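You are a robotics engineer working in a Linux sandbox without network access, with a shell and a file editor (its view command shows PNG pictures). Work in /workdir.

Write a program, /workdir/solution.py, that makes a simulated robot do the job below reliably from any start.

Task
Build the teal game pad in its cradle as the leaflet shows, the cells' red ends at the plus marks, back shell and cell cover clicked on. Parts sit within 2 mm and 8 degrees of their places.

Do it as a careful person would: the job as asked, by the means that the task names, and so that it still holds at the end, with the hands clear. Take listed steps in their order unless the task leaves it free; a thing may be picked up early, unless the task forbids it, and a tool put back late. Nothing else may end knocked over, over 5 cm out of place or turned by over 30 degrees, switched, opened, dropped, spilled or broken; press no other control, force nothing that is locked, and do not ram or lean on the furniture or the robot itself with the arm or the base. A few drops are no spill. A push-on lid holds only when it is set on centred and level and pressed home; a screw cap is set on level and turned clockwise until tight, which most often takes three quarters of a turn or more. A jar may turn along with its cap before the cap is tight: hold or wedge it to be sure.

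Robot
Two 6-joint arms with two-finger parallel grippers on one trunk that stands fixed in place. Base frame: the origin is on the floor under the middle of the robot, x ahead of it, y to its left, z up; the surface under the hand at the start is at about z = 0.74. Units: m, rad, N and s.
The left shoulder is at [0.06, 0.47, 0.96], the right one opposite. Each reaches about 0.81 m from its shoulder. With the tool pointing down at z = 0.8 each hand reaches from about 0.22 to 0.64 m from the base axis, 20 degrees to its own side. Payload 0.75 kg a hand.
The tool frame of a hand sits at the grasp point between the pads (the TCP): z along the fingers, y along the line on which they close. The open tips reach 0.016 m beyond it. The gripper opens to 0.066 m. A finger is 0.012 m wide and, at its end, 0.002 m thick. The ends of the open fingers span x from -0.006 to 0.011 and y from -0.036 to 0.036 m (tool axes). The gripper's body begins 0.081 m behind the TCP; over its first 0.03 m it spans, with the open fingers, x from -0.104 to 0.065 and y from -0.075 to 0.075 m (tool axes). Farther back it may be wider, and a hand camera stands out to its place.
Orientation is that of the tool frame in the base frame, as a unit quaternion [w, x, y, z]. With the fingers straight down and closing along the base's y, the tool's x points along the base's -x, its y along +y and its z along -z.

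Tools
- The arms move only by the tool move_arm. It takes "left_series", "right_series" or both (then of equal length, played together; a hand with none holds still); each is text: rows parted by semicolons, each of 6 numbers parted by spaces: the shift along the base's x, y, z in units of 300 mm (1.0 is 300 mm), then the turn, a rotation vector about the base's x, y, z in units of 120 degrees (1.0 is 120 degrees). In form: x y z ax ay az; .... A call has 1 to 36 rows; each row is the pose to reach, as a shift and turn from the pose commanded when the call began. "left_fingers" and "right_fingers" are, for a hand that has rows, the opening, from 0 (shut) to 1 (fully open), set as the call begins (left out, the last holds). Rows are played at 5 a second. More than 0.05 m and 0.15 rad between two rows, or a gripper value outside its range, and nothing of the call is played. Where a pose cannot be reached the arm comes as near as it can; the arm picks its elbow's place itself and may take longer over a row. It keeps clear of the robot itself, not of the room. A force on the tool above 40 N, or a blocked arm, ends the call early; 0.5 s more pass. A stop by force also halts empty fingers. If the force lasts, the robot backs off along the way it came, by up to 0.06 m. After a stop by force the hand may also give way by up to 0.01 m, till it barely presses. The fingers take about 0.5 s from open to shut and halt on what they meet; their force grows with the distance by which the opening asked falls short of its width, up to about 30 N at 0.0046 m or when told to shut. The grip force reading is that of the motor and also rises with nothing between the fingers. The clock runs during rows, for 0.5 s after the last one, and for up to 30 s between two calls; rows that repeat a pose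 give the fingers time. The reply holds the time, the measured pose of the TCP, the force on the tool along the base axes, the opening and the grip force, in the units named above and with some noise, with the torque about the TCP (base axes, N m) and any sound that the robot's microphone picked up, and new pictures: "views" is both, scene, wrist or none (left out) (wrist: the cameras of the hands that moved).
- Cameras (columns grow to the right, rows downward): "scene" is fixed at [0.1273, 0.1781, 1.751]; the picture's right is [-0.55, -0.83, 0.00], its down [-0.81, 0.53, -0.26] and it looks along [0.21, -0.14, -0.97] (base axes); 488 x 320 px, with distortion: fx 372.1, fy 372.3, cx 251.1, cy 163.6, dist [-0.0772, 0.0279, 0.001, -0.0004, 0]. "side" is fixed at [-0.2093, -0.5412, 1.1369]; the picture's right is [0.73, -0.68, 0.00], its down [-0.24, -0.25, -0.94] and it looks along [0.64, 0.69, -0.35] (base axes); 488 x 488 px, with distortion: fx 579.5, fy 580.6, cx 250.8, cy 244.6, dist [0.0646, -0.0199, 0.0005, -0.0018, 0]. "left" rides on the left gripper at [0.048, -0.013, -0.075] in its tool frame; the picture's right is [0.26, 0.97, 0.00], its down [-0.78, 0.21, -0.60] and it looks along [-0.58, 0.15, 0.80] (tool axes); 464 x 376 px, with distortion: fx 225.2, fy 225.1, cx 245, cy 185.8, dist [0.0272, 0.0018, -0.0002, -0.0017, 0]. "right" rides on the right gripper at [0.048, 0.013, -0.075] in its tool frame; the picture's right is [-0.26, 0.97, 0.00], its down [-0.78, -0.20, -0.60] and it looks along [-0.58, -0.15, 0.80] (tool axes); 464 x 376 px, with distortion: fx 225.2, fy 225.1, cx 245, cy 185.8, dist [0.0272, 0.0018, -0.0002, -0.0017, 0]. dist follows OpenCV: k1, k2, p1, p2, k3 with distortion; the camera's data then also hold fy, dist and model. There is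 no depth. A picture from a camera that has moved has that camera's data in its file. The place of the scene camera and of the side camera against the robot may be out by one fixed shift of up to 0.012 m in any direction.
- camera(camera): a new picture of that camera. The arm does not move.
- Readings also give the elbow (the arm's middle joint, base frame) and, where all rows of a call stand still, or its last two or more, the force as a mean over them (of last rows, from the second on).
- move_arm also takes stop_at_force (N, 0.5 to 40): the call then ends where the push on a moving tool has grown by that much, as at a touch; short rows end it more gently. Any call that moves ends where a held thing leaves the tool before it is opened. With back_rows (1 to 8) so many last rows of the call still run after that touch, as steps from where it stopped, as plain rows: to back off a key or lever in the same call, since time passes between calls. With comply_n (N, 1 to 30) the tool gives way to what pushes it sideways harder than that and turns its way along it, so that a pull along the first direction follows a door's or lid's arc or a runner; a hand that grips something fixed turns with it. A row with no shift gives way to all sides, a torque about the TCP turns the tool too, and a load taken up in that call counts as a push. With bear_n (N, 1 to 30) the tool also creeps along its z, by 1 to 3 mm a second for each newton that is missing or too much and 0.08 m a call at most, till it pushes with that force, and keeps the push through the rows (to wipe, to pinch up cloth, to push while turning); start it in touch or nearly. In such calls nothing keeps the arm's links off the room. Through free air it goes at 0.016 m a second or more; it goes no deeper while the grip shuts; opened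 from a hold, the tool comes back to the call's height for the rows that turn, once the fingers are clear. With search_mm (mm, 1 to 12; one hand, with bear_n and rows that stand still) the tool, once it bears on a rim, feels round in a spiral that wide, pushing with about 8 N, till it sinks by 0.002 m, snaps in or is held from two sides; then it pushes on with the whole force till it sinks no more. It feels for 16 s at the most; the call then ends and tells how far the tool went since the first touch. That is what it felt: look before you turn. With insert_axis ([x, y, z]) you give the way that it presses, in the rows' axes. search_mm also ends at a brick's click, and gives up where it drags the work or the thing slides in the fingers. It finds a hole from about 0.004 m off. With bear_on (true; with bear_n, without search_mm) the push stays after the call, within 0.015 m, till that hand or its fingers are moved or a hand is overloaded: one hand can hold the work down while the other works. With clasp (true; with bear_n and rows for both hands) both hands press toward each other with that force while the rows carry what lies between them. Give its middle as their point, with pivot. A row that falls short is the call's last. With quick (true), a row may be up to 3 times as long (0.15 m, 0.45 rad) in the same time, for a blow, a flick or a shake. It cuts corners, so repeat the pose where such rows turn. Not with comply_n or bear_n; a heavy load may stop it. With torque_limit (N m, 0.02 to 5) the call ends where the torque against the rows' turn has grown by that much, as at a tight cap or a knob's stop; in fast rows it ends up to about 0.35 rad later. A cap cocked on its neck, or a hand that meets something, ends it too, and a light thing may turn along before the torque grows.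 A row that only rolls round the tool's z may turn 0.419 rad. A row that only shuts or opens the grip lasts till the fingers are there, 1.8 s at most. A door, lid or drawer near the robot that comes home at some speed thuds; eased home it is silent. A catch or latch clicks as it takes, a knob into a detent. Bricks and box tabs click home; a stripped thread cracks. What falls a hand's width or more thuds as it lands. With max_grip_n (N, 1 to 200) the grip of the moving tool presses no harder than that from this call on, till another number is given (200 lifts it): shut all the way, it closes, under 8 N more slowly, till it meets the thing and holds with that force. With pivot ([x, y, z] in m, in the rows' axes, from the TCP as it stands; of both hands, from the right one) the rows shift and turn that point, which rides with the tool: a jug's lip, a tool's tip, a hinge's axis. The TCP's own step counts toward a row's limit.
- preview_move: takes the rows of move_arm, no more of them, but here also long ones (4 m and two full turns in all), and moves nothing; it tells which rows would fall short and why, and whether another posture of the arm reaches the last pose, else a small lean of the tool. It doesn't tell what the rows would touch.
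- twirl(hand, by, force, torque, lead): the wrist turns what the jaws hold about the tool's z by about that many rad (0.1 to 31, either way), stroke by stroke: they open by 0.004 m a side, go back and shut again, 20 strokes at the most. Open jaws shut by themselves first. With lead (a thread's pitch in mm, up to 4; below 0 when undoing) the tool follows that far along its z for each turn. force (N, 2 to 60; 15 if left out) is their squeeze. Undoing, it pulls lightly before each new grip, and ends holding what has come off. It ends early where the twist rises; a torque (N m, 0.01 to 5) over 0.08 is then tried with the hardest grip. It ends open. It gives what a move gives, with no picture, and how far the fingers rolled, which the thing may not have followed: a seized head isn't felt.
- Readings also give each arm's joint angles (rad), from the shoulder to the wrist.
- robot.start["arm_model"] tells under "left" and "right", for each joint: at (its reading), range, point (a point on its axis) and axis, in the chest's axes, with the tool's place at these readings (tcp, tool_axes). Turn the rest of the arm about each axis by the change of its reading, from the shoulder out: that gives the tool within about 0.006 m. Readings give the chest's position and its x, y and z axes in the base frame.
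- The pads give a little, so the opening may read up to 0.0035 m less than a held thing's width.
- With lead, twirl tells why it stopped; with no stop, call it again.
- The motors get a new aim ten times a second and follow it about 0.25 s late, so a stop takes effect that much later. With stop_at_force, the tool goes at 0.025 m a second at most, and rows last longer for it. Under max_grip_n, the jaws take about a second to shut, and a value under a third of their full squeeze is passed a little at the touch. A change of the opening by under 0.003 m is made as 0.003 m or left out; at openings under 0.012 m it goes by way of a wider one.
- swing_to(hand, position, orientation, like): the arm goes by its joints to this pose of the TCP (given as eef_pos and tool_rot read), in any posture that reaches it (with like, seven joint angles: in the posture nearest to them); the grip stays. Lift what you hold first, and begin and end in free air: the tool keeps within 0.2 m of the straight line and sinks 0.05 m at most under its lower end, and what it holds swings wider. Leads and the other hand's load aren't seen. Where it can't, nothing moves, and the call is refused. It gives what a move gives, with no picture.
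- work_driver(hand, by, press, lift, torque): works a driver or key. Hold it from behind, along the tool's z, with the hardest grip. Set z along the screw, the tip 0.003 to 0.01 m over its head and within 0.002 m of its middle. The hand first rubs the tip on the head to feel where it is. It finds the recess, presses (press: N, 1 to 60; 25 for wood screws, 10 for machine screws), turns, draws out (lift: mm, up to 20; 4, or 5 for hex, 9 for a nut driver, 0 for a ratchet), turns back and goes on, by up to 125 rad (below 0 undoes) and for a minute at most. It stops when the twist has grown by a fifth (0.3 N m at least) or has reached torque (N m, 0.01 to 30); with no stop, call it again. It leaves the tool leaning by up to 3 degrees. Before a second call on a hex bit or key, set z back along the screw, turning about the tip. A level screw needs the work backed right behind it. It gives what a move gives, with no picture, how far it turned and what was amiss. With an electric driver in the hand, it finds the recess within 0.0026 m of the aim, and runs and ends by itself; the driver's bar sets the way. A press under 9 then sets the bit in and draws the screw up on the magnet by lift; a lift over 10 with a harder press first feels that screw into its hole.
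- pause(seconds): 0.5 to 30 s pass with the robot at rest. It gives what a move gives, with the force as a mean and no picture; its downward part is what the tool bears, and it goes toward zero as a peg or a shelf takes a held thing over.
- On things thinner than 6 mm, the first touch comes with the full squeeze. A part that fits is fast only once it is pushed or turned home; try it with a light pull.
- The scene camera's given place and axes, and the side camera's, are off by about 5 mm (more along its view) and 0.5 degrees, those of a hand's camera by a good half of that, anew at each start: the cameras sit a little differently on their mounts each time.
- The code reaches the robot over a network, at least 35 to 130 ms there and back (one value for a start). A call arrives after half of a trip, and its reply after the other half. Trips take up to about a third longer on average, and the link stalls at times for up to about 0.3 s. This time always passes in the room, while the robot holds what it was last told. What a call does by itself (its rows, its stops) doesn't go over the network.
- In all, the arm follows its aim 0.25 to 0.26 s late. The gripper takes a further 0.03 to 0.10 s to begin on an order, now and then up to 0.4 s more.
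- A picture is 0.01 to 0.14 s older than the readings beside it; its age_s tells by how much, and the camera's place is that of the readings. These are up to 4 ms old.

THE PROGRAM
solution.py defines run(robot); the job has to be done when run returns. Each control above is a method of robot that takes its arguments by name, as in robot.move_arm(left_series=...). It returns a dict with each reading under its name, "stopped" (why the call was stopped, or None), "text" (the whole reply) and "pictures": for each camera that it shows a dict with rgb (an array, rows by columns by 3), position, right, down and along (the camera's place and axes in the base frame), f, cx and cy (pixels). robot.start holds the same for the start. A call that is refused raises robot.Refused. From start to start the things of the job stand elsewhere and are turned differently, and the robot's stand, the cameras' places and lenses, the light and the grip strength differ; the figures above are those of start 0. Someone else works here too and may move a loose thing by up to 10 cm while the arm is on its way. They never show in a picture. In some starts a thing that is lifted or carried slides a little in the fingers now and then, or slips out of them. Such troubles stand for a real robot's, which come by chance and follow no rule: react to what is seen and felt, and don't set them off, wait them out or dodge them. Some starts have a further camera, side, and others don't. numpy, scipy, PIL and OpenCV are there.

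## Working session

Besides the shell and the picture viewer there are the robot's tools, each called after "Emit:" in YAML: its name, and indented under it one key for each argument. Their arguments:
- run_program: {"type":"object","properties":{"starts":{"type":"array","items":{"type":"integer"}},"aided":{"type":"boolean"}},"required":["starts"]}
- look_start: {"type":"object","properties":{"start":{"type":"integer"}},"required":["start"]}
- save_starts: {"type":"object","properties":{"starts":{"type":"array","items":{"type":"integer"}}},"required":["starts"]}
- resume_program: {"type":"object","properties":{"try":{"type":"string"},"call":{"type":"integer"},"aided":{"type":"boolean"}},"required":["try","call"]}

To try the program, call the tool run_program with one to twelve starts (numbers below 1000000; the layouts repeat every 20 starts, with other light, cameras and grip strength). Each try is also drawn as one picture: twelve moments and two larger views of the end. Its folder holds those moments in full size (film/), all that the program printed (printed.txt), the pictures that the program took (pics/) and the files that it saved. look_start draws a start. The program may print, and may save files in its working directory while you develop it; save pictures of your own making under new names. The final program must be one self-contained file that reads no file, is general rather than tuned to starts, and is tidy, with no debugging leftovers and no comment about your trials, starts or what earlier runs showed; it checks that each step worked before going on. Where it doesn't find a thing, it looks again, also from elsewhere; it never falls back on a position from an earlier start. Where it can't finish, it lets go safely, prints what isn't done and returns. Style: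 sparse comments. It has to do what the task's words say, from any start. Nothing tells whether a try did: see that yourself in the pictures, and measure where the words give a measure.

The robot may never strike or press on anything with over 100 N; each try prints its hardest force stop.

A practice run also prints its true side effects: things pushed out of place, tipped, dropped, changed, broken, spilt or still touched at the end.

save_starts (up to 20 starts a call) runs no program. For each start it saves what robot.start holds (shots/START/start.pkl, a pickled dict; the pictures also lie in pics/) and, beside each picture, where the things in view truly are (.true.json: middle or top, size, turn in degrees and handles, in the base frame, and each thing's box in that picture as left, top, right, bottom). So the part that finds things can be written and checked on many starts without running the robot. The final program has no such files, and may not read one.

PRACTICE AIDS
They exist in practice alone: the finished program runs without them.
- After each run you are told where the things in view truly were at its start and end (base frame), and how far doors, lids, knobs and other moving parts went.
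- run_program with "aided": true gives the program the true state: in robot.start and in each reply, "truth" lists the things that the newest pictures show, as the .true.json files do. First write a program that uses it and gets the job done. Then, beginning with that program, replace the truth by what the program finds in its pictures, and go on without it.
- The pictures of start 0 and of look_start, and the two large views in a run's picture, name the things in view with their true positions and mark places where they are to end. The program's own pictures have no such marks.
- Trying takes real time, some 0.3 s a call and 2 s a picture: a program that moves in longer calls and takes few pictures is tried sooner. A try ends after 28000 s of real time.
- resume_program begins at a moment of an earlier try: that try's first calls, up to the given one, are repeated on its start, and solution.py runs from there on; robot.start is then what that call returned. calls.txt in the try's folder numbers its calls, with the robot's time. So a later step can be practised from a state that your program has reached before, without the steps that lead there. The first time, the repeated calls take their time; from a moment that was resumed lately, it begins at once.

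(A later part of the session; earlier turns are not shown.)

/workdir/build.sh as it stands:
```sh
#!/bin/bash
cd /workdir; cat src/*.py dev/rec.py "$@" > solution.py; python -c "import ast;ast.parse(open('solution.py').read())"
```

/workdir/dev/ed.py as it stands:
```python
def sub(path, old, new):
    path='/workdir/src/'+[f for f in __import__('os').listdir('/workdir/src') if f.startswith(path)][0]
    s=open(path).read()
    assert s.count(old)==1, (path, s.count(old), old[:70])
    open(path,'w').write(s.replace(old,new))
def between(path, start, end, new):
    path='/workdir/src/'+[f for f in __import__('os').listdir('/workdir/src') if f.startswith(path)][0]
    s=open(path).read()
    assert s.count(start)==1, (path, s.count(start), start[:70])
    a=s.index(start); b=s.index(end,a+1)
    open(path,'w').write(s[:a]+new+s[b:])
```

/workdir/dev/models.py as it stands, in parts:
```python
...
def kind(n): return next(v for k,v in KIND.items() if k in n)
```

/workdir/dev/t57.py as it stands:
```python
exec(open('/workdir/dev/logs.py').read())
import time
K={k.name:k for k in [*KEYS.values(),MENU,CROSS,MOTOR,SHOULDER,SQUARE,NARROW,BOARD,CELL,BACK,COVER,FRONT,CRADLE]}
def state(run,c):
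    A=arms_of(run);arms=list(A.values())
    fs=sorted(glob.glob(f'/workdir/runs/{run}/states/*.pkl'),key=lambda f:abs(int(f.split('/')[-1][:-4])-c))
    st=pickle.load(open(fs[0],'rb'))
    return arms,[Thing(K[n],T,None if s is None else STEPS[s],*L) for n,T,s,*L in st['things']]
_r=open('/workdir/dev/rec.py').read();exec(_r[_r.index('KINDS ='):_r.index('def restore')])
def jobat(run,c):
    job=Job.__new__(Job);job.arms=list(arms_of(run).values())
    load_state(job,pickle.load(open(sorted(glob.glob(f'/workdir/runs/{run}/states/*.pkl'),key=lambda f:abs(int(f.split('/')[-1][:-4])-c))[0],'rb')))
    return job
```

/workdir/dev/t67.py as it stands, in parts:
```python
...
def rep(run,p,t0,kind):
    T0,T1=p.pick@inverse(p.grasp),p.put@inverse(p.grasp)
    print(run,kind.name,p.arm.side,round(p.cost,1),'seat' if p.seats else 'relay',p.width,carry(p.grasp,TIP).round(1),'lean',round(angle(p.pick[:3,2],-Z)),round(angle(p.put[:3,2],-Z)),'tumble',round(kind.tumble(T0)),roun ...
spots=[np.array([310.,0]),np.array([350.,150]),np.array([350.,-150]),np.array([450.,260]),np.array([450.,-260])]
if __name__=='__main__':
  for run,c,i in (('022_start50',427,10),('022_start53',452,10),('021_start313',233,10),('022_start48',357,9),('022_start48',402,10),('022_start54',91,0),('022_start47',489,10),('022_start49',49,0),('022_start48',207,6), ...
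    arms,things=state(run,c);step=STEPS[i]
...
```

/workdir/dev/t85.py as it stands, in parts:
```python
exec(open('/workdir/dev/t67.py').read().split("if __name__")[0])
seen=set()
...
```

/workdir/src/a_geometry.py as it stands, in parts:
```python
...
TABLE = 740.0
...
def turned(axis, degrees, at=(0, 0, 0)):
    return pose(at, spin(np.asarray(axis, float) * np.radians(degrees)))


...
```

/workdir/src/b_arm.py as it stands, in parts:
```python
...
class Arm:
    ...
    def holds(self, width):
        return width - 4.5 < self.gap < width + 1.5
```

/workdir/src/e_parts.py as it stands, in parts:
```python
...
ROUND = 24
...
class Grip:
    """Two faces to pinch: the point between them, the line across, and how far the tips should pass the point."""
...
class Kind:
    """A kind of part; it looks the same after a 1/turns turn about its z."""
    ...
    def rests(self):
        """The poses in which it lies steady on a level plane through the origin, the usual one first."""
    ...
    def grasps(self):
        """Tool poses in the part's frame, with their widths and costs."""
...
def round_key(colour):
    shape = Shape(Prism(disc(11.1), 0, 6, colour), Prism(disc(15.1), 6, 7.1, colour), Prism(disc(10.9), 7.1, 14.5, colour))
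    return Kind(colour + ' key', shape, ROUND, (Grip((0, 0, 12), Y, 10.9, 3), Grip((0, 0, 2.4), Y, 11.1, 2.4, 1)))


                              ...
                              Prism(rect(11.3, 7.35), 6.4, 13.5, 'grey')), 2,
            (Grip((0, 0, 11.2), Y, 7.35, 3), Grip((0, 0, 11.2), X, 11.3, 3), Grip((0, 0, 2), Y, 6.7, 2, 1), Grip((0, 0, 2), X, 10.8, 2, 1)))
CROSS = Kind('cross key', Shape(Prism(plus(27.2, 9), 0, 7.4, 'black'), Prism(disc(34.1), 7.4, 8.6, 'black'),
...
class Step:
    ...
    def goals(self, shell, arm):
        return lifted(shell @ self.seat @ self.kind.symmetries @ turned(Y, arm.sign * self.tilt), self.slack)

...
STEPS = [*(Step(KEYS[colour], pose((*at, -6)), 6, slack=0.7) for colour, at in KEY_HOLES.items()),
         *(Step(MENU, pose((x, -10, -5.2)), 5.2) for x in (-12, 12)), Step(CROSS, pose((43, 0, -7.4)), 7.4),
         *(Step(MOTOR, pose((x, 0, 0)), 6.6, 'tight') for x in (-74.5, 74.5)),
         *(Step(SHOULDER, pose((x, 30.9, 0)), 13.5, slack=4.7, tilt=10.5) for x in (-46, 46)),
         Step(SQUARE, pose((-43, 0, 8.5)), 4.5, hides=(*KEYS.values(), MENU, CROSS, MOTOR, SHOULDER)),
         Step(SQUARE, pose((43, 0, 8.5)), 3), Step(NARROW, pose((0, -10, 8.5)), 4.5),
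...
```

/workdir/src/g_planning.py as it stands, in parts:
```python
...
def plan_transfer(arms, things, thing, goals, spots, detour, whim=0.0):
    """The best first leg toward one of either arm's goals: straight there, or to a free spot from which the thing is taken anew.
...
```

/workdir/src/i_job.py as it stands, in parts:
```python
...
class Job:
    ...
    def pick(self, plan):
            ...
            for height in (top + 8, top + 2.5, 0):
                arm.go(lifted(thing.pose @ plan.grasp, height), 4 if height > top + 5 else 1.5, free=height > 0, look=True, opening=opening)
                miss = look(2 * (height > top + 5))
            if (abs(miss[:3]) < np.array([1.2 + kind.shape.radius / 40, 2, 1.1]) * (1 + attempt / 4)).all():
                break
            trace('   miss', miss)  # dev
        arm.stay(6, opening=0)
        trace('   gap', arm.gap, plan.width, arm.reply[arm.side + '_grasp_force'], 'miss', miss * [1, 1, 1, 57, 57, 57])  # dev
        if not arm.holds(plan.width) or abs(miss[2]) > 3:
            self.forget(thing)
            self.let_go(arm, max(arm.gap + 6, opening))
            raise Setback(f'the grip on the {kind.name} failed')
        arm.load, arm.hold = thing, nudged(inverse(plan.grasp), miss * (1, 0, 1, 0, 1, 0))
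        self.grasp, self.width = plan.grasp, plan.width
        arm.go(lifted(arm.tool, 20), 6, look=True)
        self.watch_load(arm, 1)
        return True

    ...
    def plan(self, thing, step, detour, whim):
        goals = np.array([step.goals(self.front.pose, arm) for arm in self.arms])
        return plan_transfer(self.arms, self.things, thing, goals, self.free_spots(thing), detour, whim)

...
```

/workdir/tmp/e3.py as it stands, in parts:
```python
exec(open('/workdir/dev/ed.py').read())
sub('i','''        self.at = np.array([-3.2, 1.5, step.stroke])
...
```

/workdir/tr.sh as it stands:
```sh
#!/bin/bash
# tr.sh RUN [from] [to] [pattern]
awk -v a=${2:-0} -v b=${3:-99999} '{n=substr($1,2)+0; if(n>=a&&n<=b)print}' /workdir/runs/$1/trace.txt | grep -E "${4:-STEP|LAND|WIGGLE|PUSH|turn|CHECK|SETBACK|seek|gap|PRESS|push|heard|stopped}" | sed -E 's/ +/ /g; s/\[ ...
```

```bash
cd /workdir && W=190 ./tr.sh 024_start73 400 1400 "STEP|CHECK|SETBACK|seek|gap|PRESS|miss|stopped|REVIEW" | grep -n -A45 REVIEW | head -70; echo; W=190 ./tr.sh 024_start56 0 1400 "STEP|CHECK|SETBACK|seek|gap|PRESS|miss|stopped|REVIEW" | grep -A28 -B3 "STEP white key" | tail -50
```

```text
28:[624] REVIEW
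29-[635] CHECK orange key 0.78 [0.31 0.37 0.36 0.45 0.15 -0.] [0.82, 0.74, 0.7, 0.83, 0.77]
30-[635] CHECK white key 0.75 [-0.31 0.09 0.42 0.86 -0.3 0.] [0.78, 0.74, 0.88, 0.71, 0.76]
31-[635] CHECK menu key 0.63 [0.07 0.29 0.11 1.19 0.42 -0.05] [0.81, 0.79, 0.81, 0.76, 0.84]
32-[635] CHECK motor 0.69 [0.08 -0.17 -0.09 -1.04 -0.44 0.01] [0.7, 0.76, 0.69, 0.67, 0.7]
33-[635] CHECK motor 0.67 [-0.82 -0.34 -0.21 -1.54 0.92 -0.02] [0.63, 0.76, 0.71, 0.7, 0.72]
34-[635] CHECK purple key 0.09 [-0.12 -0.3 -5.72 -4.5 2.4 -0.02] [0.37, 0.35, 0.73, 0.44, 0.49]
35-[638] CHECK purple key 0.12 [-0.01 -0.51 -6.32 -6.43 0.43 -0.04] [0.55, 0.72, 0.65]
36-[640] CHECK purple key 0.12 [-0.16 -0.41 -6.84 -6.62 0.3 -0.04] [0.55, 0.73, 0.67, 0.54, 0.63]
37-[640] SETBACK the purple key is not in its seat
38-[643] seek purple key 60 0.51@[508. 72. 762.] up-0.28
39-[643] STEP purple key left 27.42 relay lean 22.27 12.66 [507.79 71.69 762.11] width 11.1 True at [0.24 0. 2.37]
40-[648] gap 13.5 11.1 32.9 miss [0.48 1.24 -0.93 -0.31 0.28 -0.07]
41-[651] SETBACK the grip on the purple key failed
42-[654] seek purple key 60 0.46@[507. 70. 763.] up-0.28
43-[654] STEP purple key left 25.91 relay lean 16.69 18.66 [507.36 70.04 762.65] width 11.1 True at [0.24 0. 2.4]
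44-[660] gap 13.5 11.1 32.3 miss [0.23 -0.64 0.64 0.06 -0.14 -0.29]
45-[663] SETBACK the grip on the purple key failed
46-[666] seek purple key 60 0.52@[509. 65. 762.] up-0.22
47-[666] STEP purple key left 27.67 relay lean 14.49 30.66 [509.32 65.5 761.99] width 11.1 True at [0.23 0. 2.45]
48-[671] gap 13.5 11.1 33.1 miss [-0.1 -0.03 0.63 -0.12 0.34 0.31]
49-[674] SETBACK the grip on the purple key failed
50-[677] seek purple key 60 0.47@[508. 68. 763.] up-0.23
51-[677] STEP purple key left 26.28 relay lean 8.61 24.66 [508.48 68.31 762.62] width 11.1 True at [0.24 0. 2.43]
52-[681] miss [-0.65 1.31 2.13 -0. 0. -0.01]
53-[686] gap 12.7 11.1 33.1 miss [0.77 1.58 0.82 -0.05 -0.08 -0.68]
54-[689] SETBACK the grip on the purple key failed
55-[692] seek purple key 60 0.45@[508. 70. 763.] up-0.25
56-[692] STEP purple key left 28.93 relay lean 14.58 18.66 [507.76 69.9 762.78] width 11.1 True at [0.24 0. 2.4]
57-[697] miss [-0.16 -0.11 1.13 -0. -0. 0.]
58-[702] gap 13.2 11.1 32.7 miss [-0.31 -0.78 0.92 0.04 0.14 -0.58]
59-[705] SETBACK the grip on the purple key failed

[219] STEP menu key right 5.97 seat lean 23.89 23.95 [539.6 -241.23 747.34] width 7.35 True at [-0.49 0. 10.1]
[225] gap 6.0 7.35 33.1 miss [-0.27 0.76 0.37 -0.16 -0.01 -0.24]
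[250] CHECK menu key 0.56 [-0.43 -0.49 0.53 -3.48 -0.14 -0.53] [0.81, 0.75, 0.75]
[253] STEP cross key right 2.94 seat lean 17.99 17.86 [375.27 -253.53 749.13] width 25.6 True at [-0.1 -0.36 12.46]
[258] gap 24.4 25.6 33.3 miss [-0.78 -0.96 0.45 -0.28 -0. 0.09]
[272] CHECK cross key 0.63 [-0.18 0.36 -0.66 0.49 0.24 -0.01] [0.58, 0.69, 0.62]
[272] STEP motor right 3.21 relay lean 0.18 0.0 [460.64 -194.08 751.74] width 13.6 True at [0. 0. 12.]
[277] gap 12.4 13.6 32.7 miss [-0.22 0.5 -0.05 -0.08 0.03 -0.26]
[284] STEP motor left 0.15 seat lean 6.0 6.07 [309.75 1.01 751.95] width 13.6 True at [-0.42 0. 12.02]
[289] miss [0.81 -0.92 -1.1 0. -0. 0.]
[294] gap 12.4 13.6 32.5 miss [1.3 -0.44 -1.08 -0.12 0. -0.09]
[311] CHECK motor 0.69 [-0.22 -0.28 -0.11 0.28 -1.53 -0.03] [0.54, 0.79, 0.69]
[311] STEP motor right 1.4 seat lean 18.16 18.0 [616.44 -175.96 752.52] width 13.6 True at [-1.24 0. 12.2]
[316] miss [-0.84 0.9 1.12 -0. -0. 0.]
[321] gap 12.6 13.6 33.2 miss [-1.28 0.16 -0.02 0.14 -0.3 -0.08]
[345] CHECK motor 0.71 [0.26 -1.25 -0.39 -2.3 -1.52 -0.01] [0.92, 0.72, 0.71]
[348] CHECK motor 0.72 [0.12 -0.63 -0.28 -0.4 -0.81 -0.01] [0.93, 0.7, 0.7, 0.7, 0.72]
[348] STEP shoulder key right 6.41 relay lean 5.58 6.0 [476.66 -92.38 747.35] width 31.7 True at [0. 3.67 7.52]
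[354] gap 30.7 31.7 33.0 miss [-0.08 -0.73 -0.7 0.15 -0.08 1.48]
[361] STEP shoulder key left 3.28 seat lean 0.0 4.22 [313.02 -1.14 747.1] width 31.7 True at [0. 3.3 9.6]
[367] gap 30.7 31.7 33.1 miss [-0.27 -0.27 0.6 0.23 0.12 -0.39]
--
[482] CHECK white key 0.45 [-0.46 4.35 -0.3 -3.33 -2.2 -0.04] [0.33, 0.57, 0.52]
[484] CHECK white key 0.41 [-0.78 3.79 0.31 -2.67 -2.45 -0.04] [0.34, 0.57, 0.51, 0.43, 0.29]
[484] SETBACK the white key does not sit right
[484] STEP white key left 7.14 seat lean 9.51 12.01 [471.79 87.67 760.79] width 10.9 True at [-0.25 0. 10.83]
[485] STEP white key left 7.88 seat lean 8.36 6.03 [480.05 88.28 760.77] width 10.9 True at [-0.03 0. 11.7]
[487] STEP white key left 2.81 seat lean 3.84 6.03 [469.17 88.11 760.76] width 10.9 True at [-0.13 0. 10.81]
[493] gap 13.0 10.9 33.1 miss [-0.65 0.81 -0.22 -0.14 -0.04 0.31]
[496] SETBACK the grip on the white key failed
[499] seek white key 60 0.30@[487. 33. 763.] up-1.00
[505] seek white key 170 0.58@[470. 87. 762.] up0.26
[505] STEP white key left 21.14 relay lean 8.96 12.66 [470.28 87.3 761.96] width 11.1 True at [0.24 0. 2.37]
[506] STEP white key left 25.99 relay lean 20.97 24.66 [477.68 87.29 761.99] width 11.1 True at [0.24 0. 2.43]
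[510] miss [-2.42 -1.63 3.69 0. -0.01 -0.]
[515] gap 13.5 11.1 33.0 miss [-1.68 -0.37 0.94 0.14 -0.04 -0.16]
[518] SETBACK the grip on the white key failed
[521] seek white key 60 0.58@[471. 87. 761.] up0.29
[521] STEP white key left 38.94 relay lean 11.16 12.66 [470.74 87.35 760.51] width 11.1 True at [0.24 0. 2.37]
[526] gap 13.5 11.1 32.8 miss [0.1 0.72 0.51 -0.12 0.16 0.28]
[529] SETBACK the grip on the white key failed
[532] seek white key 60 0.47@[485. 33. 767.] up-0.35
[532] STEP white key left 35.51 relay lean 50.51 40.0 [485.16 33.3 767.29] width 11.1 True at [2.08 0. 1.2]
[534] SETBACK the white key is not where it was
[537] seek white key 60 0.22@[484. -2. 773.] up-0.12
[543] seek white key 170
[560] seek white key 999 0.51@[474. 86. 757.] up1.00
[560] STEP white key left 11.11 seat lean 23.88 24.01 [473.5 86.35 756.73] width 10.9 True at [0.12 0. 11.73]
[566] gap 13.2 10.9 33.5 miss [0.7 1.01 1.07 0.16 -0.13 -0.16]
[569] SETBACK the grip on the white key failed
```

```bash
cd /workdir && python - <<'E'
exec(open('/workdir/dev/ed.py').read())
sub('e',"    return Kind(colour + ' key', shape, ROUND, (Grip((0, 0, 12), Y, 10.9, 3), Grip((0, 0, 2.4), Y, 11.1, 2.4, 1)))",
"    grips = Grip((0, 0, 12), Y, 10.9, 3), Grip((0, 0, 2.4), Y, 11.1, 2.4, 3), Grip((0, 0, 8), Y, 15.1, 3, 3)\n    return Kind(colour + ' key', shape, ROUND, grips)")
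sub('i',"""        if not arm.holds(plan.width) or abs(miss[2]) > 3:
""","""        width = plan.width if plan.seats else min(kind.grasps[1], key=lambda width: abs(width - 1.3 - arm.gap))
        if not arm.holds(width) or abs(miss[2]) > 3:
""")
sub('i',"self.grasp, self.width = plan.grasp, plan.width","self.grasp, self.width = plan.grasp, width")
E
cat > dev/t90.py <<'E'
exec(open('/workdir/dev/t67.py').read().split("if __name__")[0])
for run,c,i in (('024_start73',643,2),('024_start73',677,2),('024_start56',505,3),('024_start56',521,3),('024_start56',487,3),('024_start73',77,0),('024_start73',102,1)):
    job=jobat(run,c);step=STEPS[i]
    for t in [t for t in job.things if t.kind is step.kind and t.step is None][:1]:
        t0=time.time();rep(run,job.plan(t,step,3,0),t0,t.kind)
arms,things=state('022_start48',49)
step=STEPS[0];t=[t for t in things if t.kind is step.kind][0]
for r in t.kind.rests[1:]:
    t.pose=turned(Z,40,(330,-120,TABLE))@r
    t0=time.time();rep('flip',plan_transfer(arms,things[:2]+[t],t,np.array([step.goals(things[0].pose,a) for a in arms]),spots,3),t0,t.kind)
E
python dev/t90.py; cat src/d_fingers.py | head -50
```

```text
024_start73 purple key left 30.2 relay 11.1 [0.2 0.  2.4] lean 22 13 tumble 106 71 q [0.68 1.61] t 13.3
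024_start73 purple key left 24.0 relay 11.1 [0.2 0.  2.4] lean 9 25 tumble 103 71 q [0.87 1.29] t 13.4
024_start56 white key left 19.4 relay 11.1 [0.2 0.  2.4] lean 9 13 tumble 75 71 q [0.64 1.69] t 12.9
024_start56 white key left 21.1 relay 15.1 [0.3 0.  7.9] lean 5 7 tumble 73 71 q [0.59 1.79] t 12.6
024_start56 white key left 2.9 seat 10.9 [-0.1  0.  10.8] lean 4 6 tumble 3 1 q [0.88 1.13] t 0.7
024_start73 pink key left 3.8 seat 10.9 [-0.2  0.   9.9] lean 6 6 tumble 0 0 q [1.05 0.8 ] t 1.1
024_start73 orange key right 7.1 relay 10.9 [0.2 0.  9.9] lean 6 6 tumble 0 0 q [0.85 1.24] t 3.2
flip pink key right 13.9 relay 15.1 [2.2 0.  6. ] lean 23 38 tumble 71 10 q [0.67 1.84] t 7.3
flip pink key right 17.0 relay 15.1 [3. 0. 8.] lean 16 19 tumble 106 71 q [0.69 1.64] t 13.1
flip pink key right 29.3 relay 15.1 [ 1.8  0.  10.4] lean 36 53 tumble 180 91 q [0.77 1.8 ] t 13.8


# ---------------------------------------------------------------- fingers

TIP = np.array([3.9, 0.0, 16.5])


def finger_section(z):
    """The corners of the +y finger's cross section at this z of the tool, with the fingers shut."""
    back = TIP[2] - z
    return np.array([(x, y, z) for x in (8.8 + 0.199 * back, -1 - 0.365 * back) for y in (0.102 * back - 0.12, 1.92 + 0.442 * back)])


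FINGER_PIECES = [np.vstack([finger_section(16.5), finger_section(-40)]),
                 np.array([(x, y, z) for x, z in ((20, -39), (25.5, -45), (25, -53), (19.5, -60), (19.5, -76), (-30, -68),
                                                  (-21.6, -40)) for y in (1.7 - 0.102 * z, 27.5 - 0.15 * (z + 39))])]


def finger_skin():
    rows = []
    for z in (16.5, 15, 13, 11, 8, 5, 1, -4, -10, -18, -28, -40):
        near_in, near_out, far_in, far_out = finger_section(z)
        rows += [np.linspace(near_in, far_in, 5), np.linspace(near_out, far_out, 5)]
    return np.vstack(rows)


def box_skin(low, high):
    return np.array(list(itertools.product(*(np.linspace(a, b, int((b - a) / 25) + 2) for a, b in zip(low, high)))))


FINGER_SKIN = finger_skin()
BODY = np.vstack([box_skin((-35, -75, -111), (35, 75, -81)), box_skin((-104, -30, -130), (-60, 30, -85)),
                  box_skin((35, -35, -111), (68, 35, -78)), box_skin((-35, -40, -200), (35, 40, -200))[::2]])


def on_fingers(points, gap):
    """Points of the +y finger, on both fingers at this opening."""
    return np.stack([(points + Y * gap / 2) * (1, side, 1) for side in (1, -1)])


def mask_fingers(picture, mount, gap):
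    picture.masked[:] = 0
    for piece in FINGER_PIECES:
        for corners in on_fingers(piece, gap):
            points = carry(inverse(mount), (corners[:, None] + corners).reshape(-1, 3) / 2)
            points[:, 2] = np.maximum(points[:, 2], 0.5 * np.linalg.norm(points[:, :2], axis=1))
            hull = cv2.convexHull(np.round(picture.project(points) * 8).astype(np.int32))
            cv2.fillConvexPoly(picture.masked, hull, 1, shift=3)
    picture.masked = cv2.dilate(picture.masked, cv2.getStructuringElement(cv2.MORPH_ELLIPSE, (5, 5)))
```

```bash
cd /workdir && python - <<'E'
exec(open('/workdir/dev/ed.py').read())
sub('e',"Grip((0, 0, 2.4), Y, 11.1, 2.4, 3)","Grip((0, 0, 0.5), Y, 11.1, 4, 3)")
sub('e',"Grip((0, 0, 2), Y, 6.7, 2, 1), Grip((0, 0, 2), X, 10.8, 2, 1)))","Grip((0, 0, 0), Y, 6.7, 3.5, 2), Grip((0, 0, 0), X, 10.8, 3.5, 2),\n             Grip((0, 0, 7), Y, 10.05, 3, 3), Grip((0, 0, 7), X, 14.1, 3, 3)))")
E
python dev/t90.py; python dev/t67.py | grep -E "menu"; ./build.sh
```

```text
024_start73 purple key left 36.2 relay 11.1 [0.4 0.  0.5] lean 10 25 tumble 106 71 q [0.88 1.28] t 14.4
024_start73 purple key left 23.1 relay 11.1 [0.4 0.  0.5] lean 9 25 tumble 103 71 q [0.88 1.28] t 13.4
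024_start56 white key left 20.0 relay 15.1 [2.1 0.  7.8] lean 9 13 tumble 75 71 q [0.65 1.69] t 13.4
024_start56 white key left 21.1 relay 15.1 [0.3 0.  7.9] lean 5 7 tumble 73 71 q [0.59 1.79] t 12.3
024_start56 white key left 2.9 seat 10.9 [-0.1  0.  10.8] lean 4 6 tumble 3 1 q [0.88 1.13] t 0.8
024_start73 pink key left 3.8 seat 10.9 [-0.2  0.   9.9] lean 6 6 tumble 0 0 q [1.05 0.8 ] t 1.2
024_start73 orange key right 7.1 relay 10.9 [0.2 0.  9.9] lean 6 6 tumble 0 0 q [0.85 1.24] t 3.5
flip pink key right 13.9 relay 15.1 [2.2 0.  6. ] lean 23 38 tumble 71 10 q [0.67 1.84] t 8.5
flip pink key right 17.0 relay 15.1 [3. 0. 8.] lean 16 19 tumble 106 71 q [0.69 1.64] t 13.5
flip pink key right 29.3 relay 15.1 [ 1.8  0.  10.4] lean 36 53 tumble 180 91 q [0.77 1.8 ] t 13.5
flip menu key right 11.9 relay 10.05 [-2.4  0.   5.2] lean 18 44 tumble 72 10 q [0.73 1.76] t 16.4
flip menu key right 18.2 relay 14.1 [ 0.  -0.3  6.9] lean 41 50 tumble 101 10 q [0.75 1.81] t 15.2
flip menu key right 20.6 relay 10.05 [-2.6  0.   5.5] lean 41 40 tumble 101 20 q [0.72 1.77] t 15.5
flip menu key left 28.5 relay 14.1 [0.  1.1 8.8] lean 30 39 tumble 180 111 q [0.82 1.52] t 24.2
```

Emit:
run_program:
  starts: [61,62,63,64,65,70]

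```text
start 61: the program ran to its end; ended at 1135 s after 395 calls; force stops 0; side effects: none; picture: runs/027_start61/film.png
truly, at the start (base frame, m): orange round key middle [0.294, -0.371, 0.747], turned -162.0 degrees; purple round key middle [0.531, -0.047, 0.747], turned 97.0 degrees; white round key middle [0.603, -0.196, 0.747], turned -167.0 degrees; pink round key middle [0.383, 0.046, 0.747], turned 24.0 degrees; cross key middle [0.626, -0.132, 0.749], turned -153.0 degrees; menu key middle [0.335, -0.106, 0.747], turned -89.0 degrees; menu key middle [0.287, -0.028, 0.747], turned 37.0 degrees; shoulder key middle [0.504, -0.145, 0.747], turned 115.0 degrees; rumble motor middle [0.45, -0.192, 0.752], turned 22.0 degrees; shoulder key middle [0.654, -0.064, 0.747], turned 115.0 degrees; rumble motor middle [0.295, -0.126, 0.752], turned -40.0 degrees; square contact pad middle [0.536, 0.261, 0.756], turned -101.0 degrees; square contact pad middle [0.523, 0.196, 0.756], turned -101.0 degrees; narrow contact pad middle [0.514, 0.145, 0.756], turned -11.0 degrees; circuit board middle [0.396, 0.3, 0.746], turned -144.0 degrees; pad cell middle [0.392, -0.099, 0.747], turned 14.0 degrees
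truly, at the end (base frame, m): orange round key middle [0.489, 0.038, 0.756], turned 147.0 degrees; purple round key middle [0.475, 0.024, 0.756], turned 169.0 degrees; white round key middle [0.46, 0.038, 0.756], turned -150.0 degrees; pink round key middle [0.474, 0.052, 0.756], turned -60.0 degrees; cross key middle [0.475, -0.048, 0.758], turned -90.0 degrees; menu key middle [0.465, -0.017, 0.757], turned 90.0 degrees; menu key middle [0.465, 0.007, 0.757], turned 90.0 degrees; shoulder key middle [0.507, 0.041, 0.764], turned -90.0 degrees; rumble motor middle [0.475, -0.08, 0.767], turned -159.0 degrees; shoulder key middle [0.654, -0.064, 0.747], turned 115.0 degrees; rumble motor middle [0.474, 0.069, 0.767], turned -41.0 degrees; square contact pad middle [0.536, 0.261, 0.756], turned -101.0 degrees; square contact pad middle [0.523, 0.196, 0.756], turned -101.0 degrees; narrow contact pad middle [0.514, 0.145, 0.756], turned -11.0 degrees; circuit board middle [0.396, 0.3, 0.746], turned -144.0 degrees; pad cell middle [0.392, -0.099, 0.747], turned 14.0 degrees
orange key: the orange key is not where it was
shoulder key: the shoulder key cannot be reached
shoulder key: the shoulder key cannot be reached
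shoulder key: the shoulder key cannot be reached
shoulder key: the shoulder key cannot be reached
shoulder key: the shoulder key cannot be reached
Not done: shoulder key, square pad, square pad, narrow pad, board, cell, cell, back shell, cover
real 1171 cpu 125 sim 1133.6 MB 648

start 62: the program ran to its end; ended at 1901 s after 697 calls; force stops 0; side effects: none; picture: runs/027_start62/film.png
truly, at the start (base frame, m): orange round key middle [0.552, -0.323, 0.747], turned -136.0 degrees; purple round key middle [0.533, -0.073, 0.747], turned -88.0 degrees; white round key middle [0.326, -0.286, 0.747], turned -97.0 degrees; pink round key middle [0.293, 0.132, 0.747], turned -153.0 degrees; cross key middle [0.532, -0.216, 0.749], turned -148.0 degrees; menu key middle [0.299, -0.043, 0.747], turned -102.0 degrees; menu key middle [0.52, -0.29, 0.747], turned -23.0 degrees; shoulder key middle [0.449, -0.093, 0.747], turned 24.0 degrees; rumble motor middle [0.399, -0.16, 0.752], turned -1.0 degrees; shoulder key middle [0.372, 0.147, 0.747], turned -150.0 degrees; rumble motor middle [0.319, -0.084, 0.752], turned 21.0 degrees; square contact pad middle [0.468, 0.304, 0.756], turned -96.0 degrees; square contact pad middle [0.461, 0.238, 0.756], turned -96.0 degrees; narrow contact pad middle [0.456, 0.186, 0.756], turned -6.0 degrees; circuit board middle [0.595, 0.268, 0.751], turned -164.0 degrees; pad cell middle [0.382, 0.19, 0.747], turned -10.0 degrees
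truly, at the end (base frame, m): orange round key middle [0.49, 0.088, 0.756], turned -103.0 degrees; purple round key middle [0.475, 0.074, 0.756], turned -34.0 degrees; pink round key middle [0.475, 0.103, 0.756], turned -14.0 degrees; cross key middle [0.475, 0.002, 0.758], turned -180.0 degrees; menu key middle [0.465, 0.057, 0.757], turned -90.0 degrees; menu key middle [0.465, 0.034, 0.757], turned 90.0 degrees; shoulder key middle [0.506, -0.001, 0.764], turned -90.0 degrees; rumble motor middle [0.475, -0.029, 0.767], turned -76.0 degrees; shoulder key middle [0.506, 0.091, 0.764], turned -90.0 degrees; rumble motor middle [0.475, 0.12, 0.767], turned 21.0 degrees; square contact pad middle [0.475, 0.089, 0.766], turned 0.0 degrees; square contact pad middle [0.475, 0.002, 0.766], turned -90.0 degrees; narrow contact pad middle [0.465, 0.045, 0.766], turned 90.0 degrees; circuit board middle [0.475, 0.045, 0.774], turned -89.0 degrees; pad cell middle [0.48, 0.045, 0.779], turned -88.0 degrees; pad cell middle [0.462, 0.045, 0.778], turned -88.0 degrees
shoulder key: the shoulder key does not go in
The game pad is built.
real 2537 cpu 167 sim 1899.2 MB 689

start 63: the program ran to its end; ended at 1660 s after 608 calls; force stops 0; side effects: none; picture: runs/027_start63/film.png
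truly, at the start (base frame, m): orange round key middle [0.307, -0.041, 0.747], turned 54.0 degrees; purple round key middle [0.563, -0.391, 0.747], turned -120.0 degrees; white round key middle [0.441, -0.432, 0.747], turned 93.0 degrees; pink round key middle [0.335, -0.422, 0.747], turned 143.0 degrees; cross key middle [0.634, -0.31, 0.749], turned 19.0 degrees; menu key middle [0.368, -0.15, 0.747], turned 139.0 degrees; menu key middle [0.497, -0.224, 0.747], turned 158.0 degrees; shoulder key middle [0.295, -0.31, 0.747], turned -25.0 degrees; rumble motor middle [0.468, -0.293, 0.752], turned -35.0 degrees; shoulder key middle [0.56, -0.22, 0.747], turned -50.0 degrees; rumble motor middle [0.402, -0.314, 0.752], turned -65.0 degrees; square contact pad middle [0.475, 0.206, 0.756], turned -77.0 degrees; square contact pad middle [0.49, 0.142, 0.756], turned -77.0 degrees; narrow contact pad middle [0.502, 0.092, 0.756], turned 13.0 degrees; circuit board middle [0.571, 0.25, 0.757], turned -113.0 degrees; pad cell middle [0.358, 0.039, 0.747], turned 22.0 degrees
truly, at the end (base frame, m): orange round key middle [0.489, -0.012, 0.756], turned 146.0 degrees; purple round key middle [0.475, -0.028, 0.756], turned 30.0 degrees; white round key middle [0.46, -0.013, 0.756], turned -102.0 degrees; pink round key middle [0.475, 0.002, 0.756], turned 19.0 degrees; cross key middle [0.475, -0.099, 0.758], turned 90.0 degrees; menu key middle [0.465, -0.044, 0.757], turned 90.0 degrees; menu key middle [0.465, -0.068, 0.757], turned -90.0 degrees; shoulder key middle [0.506, -0.01, 0.764], turned -90.0 degrees; rumble motor middle [0.475, -0.13, 0.767], turned -124.0 degrees; shoulder key middle [0.506, -0.101, 0.764], turned -90.0 degrees; rumble motor middle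 [0.475, 0.019, 0.767], turned -139.0 degrees; square contact pad middle [0.475, -0.098, 0.766], turned -178.0 degrees; square contact pad middle [0.475, -0.013, 0.766], turned -91.0 degrees; narrow contact pad middle [0.465, -0.056, 0.766], turned -89.0 degrees; circuit board middle [0.474, -0.056, 0.774], turned -91.0 degrees; pad cell middle [0.462, -0.055, 0.778], turned -91.0 degrees
back shell: the back shell does not sit right
The game pad is built.
real 2486 cpu 140 sim 1658.8 MB 661

start 64: the program ran to its end; ended at 1777 s after 633 calls; force stops 0; side effects: none; picture: runs/027_start64/film.png
truly, at the start (base frame, m): orange round key middle [0.564, -0.164, 0.747], turned -51.0 degrees; purple round key middle [0.559, -0.271, 0.747], turned 171.0 degrees; white round key middle [0.629, -0.143, 0.747], turned 128.0 degrees; pink round key middle [0.321, 0.006, 0.747], turned 43.0 degrees; cross key middle [0.465, -0.325, 0.749], turned 62.0 degrees; menu key middle [0.422, -0.245, 0.747], turned -81.0 degrees; menu key middle [0.343, -0.051, 0.747], turned 160.0 degrees; shoulder key middle [0.556, -0.32, 0.747], turned -122.0 degrees; rumble motor middle [0.304, 0.116, 0.752], turned 63.0 degrees; shoulder key middle [0.333, -0.381, 0.747], turned -12.0 degrees; rumble motor middle [0.409, -0.194, 0.752], turned -79.0 degrees; square contact pad middle [0.52, 0.253, 0.756], turned -85.0 degrees; square contact pad middle [0.526, 0.188, 0.756], turned -85.0 degrees; narrow contact pad middle [0.53, 0.136, 0.756], turned 5.0 degrees; circuit board middle [0.639, 0.218, 0.754], turned 43.0 degrees; pad cell middle [0.369, 0.14, 0.747], turned -103.0 degrees
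truly, at the end (base frame, m): orange round key middle [0.49, 0.039, 0.756], turned -68.0 degrees; purple round key middle [0.475, 0.024, 0.756], turned 155.0 degrees; white round key middle [0.46, 0.039, 0.756], turned 32.0 degrees; pink round key middle [0.475, 0.053, 0.756], turned -56.0 degrees; cross key middle [0.475, -0.047, 0.758], turned -1.0 degrees; menu key middle [0.465, -0.017, 0.757], turned 89.0 degrees; menu key middle [0.465, 0.008, 0.757], turned 89.0 degrees; shoulder key middle [0.507, 0.041, 0.764], turned -90.0 degrees; rumble motor middle [0.476, 0.07, 0.767], turned -73.0 degrees; shoulder key middle [0.506, -0.051, 0.764], turned -90.0 degrees; rumble motor middle [0.474, -0.079, 0.767], turned 84.0 degrees; square contact pad middle [0.475, -0.047, 0.766], turned -89.0 degrees; square contact pad middle [0.475, 0.039, 0.766], turned -92.0 degrees; narrow contact pad middle [0.465, -0.004, 0.766], turned -91.0 degrees; circuit board middle [0.475, -0.004, 0.774], turned -91.0 degrees; pad cell middle [0.463, -0.004, 0.778], turned -91.0 degrees
The game pad is built.
real 2103 cpu 161 sim 1775.3 MB 673

start 65: the program ran to its end; ended at 2136 s after 808 calls; force stops 0; side effects: none; picture: runs/027_start65/film.png
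truly, at the start (base frame, m): orange round key middle [0.307, -0.152, 0.747], turned -14.0 degrees; purple round key middle [0.486, -0.255, 0.747], turned -166.0 degrees; white round key middle [0.664, -0.296, 0.747], turned 3.0 degrees; pink round key middle [0.324, -0.111, 0.747], turned -174.0 degrees; cross key middle [0.434, -0.17, 0.749], turned 52.0 degrees; menu key middle [0.554, -0.228, 0.747], turned 119.0 degrees; menu key middle [0.595, -0.317, 0.747], turned 95.0 degrees; shoulder key middle [0.38, -0.32, 0.747], turned 44.0 degrees; rumble motor middle [0.514, -0.173, 0.752], turned 10.0 degrees; shoulder key middle [0.428, -0.259, 0.747], turned -74.0 degrees; rumble motor middle [0.36, -0.083, 0.752], turned -32.0 degrees; square contact pad middle [0.468, 0.272, 0.756], turned -88.0 degrees; square contact pad middle [0.47, 0.206, 0.756], turned -88.0 degrees; narrow contact pad middle [0.472, 0.155, 0.756], turned 2.0 degrees; circuit board middle [0.371, 0.26, 0.757], turned -49.0 degrees; pad cell middle [0.342, 0.107, 0.747], turned 61.0 degrees
truly, at the end (base frame, m): orange round key middle [0.489, 0.039, 0.756], turned -107.0 degrees; purple round key middle [0.475, 0.024, 0.756], turned 146.0 degrees; white round key middle [0.461, 0.038, 0.756], turned 150.0 degrees; pink round key middle [0.475, 0.053, 0.756], turned -81.0 degrees; cross key middle [0.476, -0.048, 0.758], turned 0.0 degrees; menu key middle [0.465, 0.007, 0.757], turned -90.0 degrees; menu key middle [0.465, -0.017, 0.757], turned 90.0 degrees; shoulder key middle [0.352, -0.146, 0.748], turned 136.0 degrees; rumble motor middle [0.476, -0.079, 0.767], turned 11.0 degrees; shoulder key middle [0.506, 0.042, 0.764], turned -90.0 degrees; rumble motor middle [0.475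, 0.07, 0.767], turned -32.0 degrees; square contact pad middle [0.475, 0.039, 0.766], turned 0.0 degrees; square contact pad middle [0.476, -0.047, 0.766], turned -89.0 degrees; narrow contact pad middle [0.465, -0.005, 0.766], turned -90.0 degrees; circuit board middle [0.371, 0.26, 0.757], turned -49.0 degrees; pad cell middle [0.342, 0.107, 0.747], turned 61.0 degrees
pink key: the pink key is not where it was
board: the shoulder key does not sit right
shoulder key: the shoulder key does not sit right
shoulder key: the shoulder key does not go in
shoulder key: the shoulder key slid in the fingers
shoulder key: the shoulder key does not go in
shoulder key: the shoulder key does not go in
Not done: shoulder key, board, cell, cell, back shell, cover
real 2811 cpu 188 sim 2134.5 MB 682

start 70: the program ran to its end; ended at 2219 s after 756 calls; force stops 0; side effects: none; picture: runs/027_start70/film.png
truly, at the start (base frame, m): orange round key middle [0.597, -0.234, 0.747], turned 0.0 degrees; purple round key middle [0.565, -0.097, 0.747], turned 70.0 degrees; white round key middle [0.448, -0.162, 0.747], turned -110.0 degrees; pink round key middle [0.428, -0.301, 0.747], turned -114.0 degrees; cross key middle [0.49, -0.22, 0.749], turned 105.0 degrees; menu key middle [0.486, -0.282, 0.747], turned 132.0 degrees; menu key middle [0.55, -0.181, 0.747], turned 45.0 degrees; shoulder key middle [0.491, -0.125, 0.747], turned -176.0 degrees; rumble motor middle [0.624, -0.109, 0.752], turned -150.0 degrees; shoulder key middle [0.352, 0.06, 0.747], turned 66.0 degrees; rumble motor middle [0.452, 0.046, 0.752], turned -101.0 degrees; square contact pad middle [0.584, 0.314, 0.756], turned -88.0 degrees; square contact pad middle [0.587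, 0.248, 0.756], turned -88.0 degrees; narrow contact pad middle [0.588, 0.196, 0.756], turned 2.0 degrees; circuit board middle [0.693, 0.26, 0.756], turned -88.0 degrees; pad cell middle [0.403, 0.153, 0.747], turned -29.0 degrees
truly, at the end (base frame, m): orange round key middle [0.54, 0.089, 0.756], turned -11.0 degrees; purple round key middle [0.526, 0.074, 0.756], turned -78.0 degrees; white round key middle [0.511, 0.089, 0.756], turned 138.0 degrees; pink round key middle [0.526, 0.103, 0.756], turned -33.0 degrees; cross key middle [0.526, 0.003, 0.758], turned 90.0 degrees; menu key middle [0.516, 0.057, 0.757], turned 90.0 degrees; menu key middle [0.516, 0.033, 0.757], turned 90.0 degrees; shoulder key middle [0.557, 0.0, 0.764], turned -90.0 degrees; rumble motor middle [0.526, -0.029, 0.767], turned -91.0 degrees; shoulder key middle [0.557, 0.092, 0.764], turned -90.0 degrees; rumble motor middle [0.526, 0.12, 0.767], turned -101.0 degrees; square contact pad middle [0.526, 0.089, 0.766], turned -87.0 degrees; square contact pad middle [0.526, 0.003, 0.766], turned -93.0 degrees; narrow contact pad middle [0.516, 0.046, 0.766], turned -90.0 degrees; circuit board middle [0.526, 0.046, 0.774], turned -89.0 degrees; pad cell middle [0.531, 0.046, 0.779], turned -91.0 degrees
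orange key: the orange key is not where it was
cross key: the grip on the cross key failed
back shell: the board does not sit right
back shell: the back shell does not sit right
The game pad is built.
real 2595 cpu 206 sim 2217.7 MB 662
```

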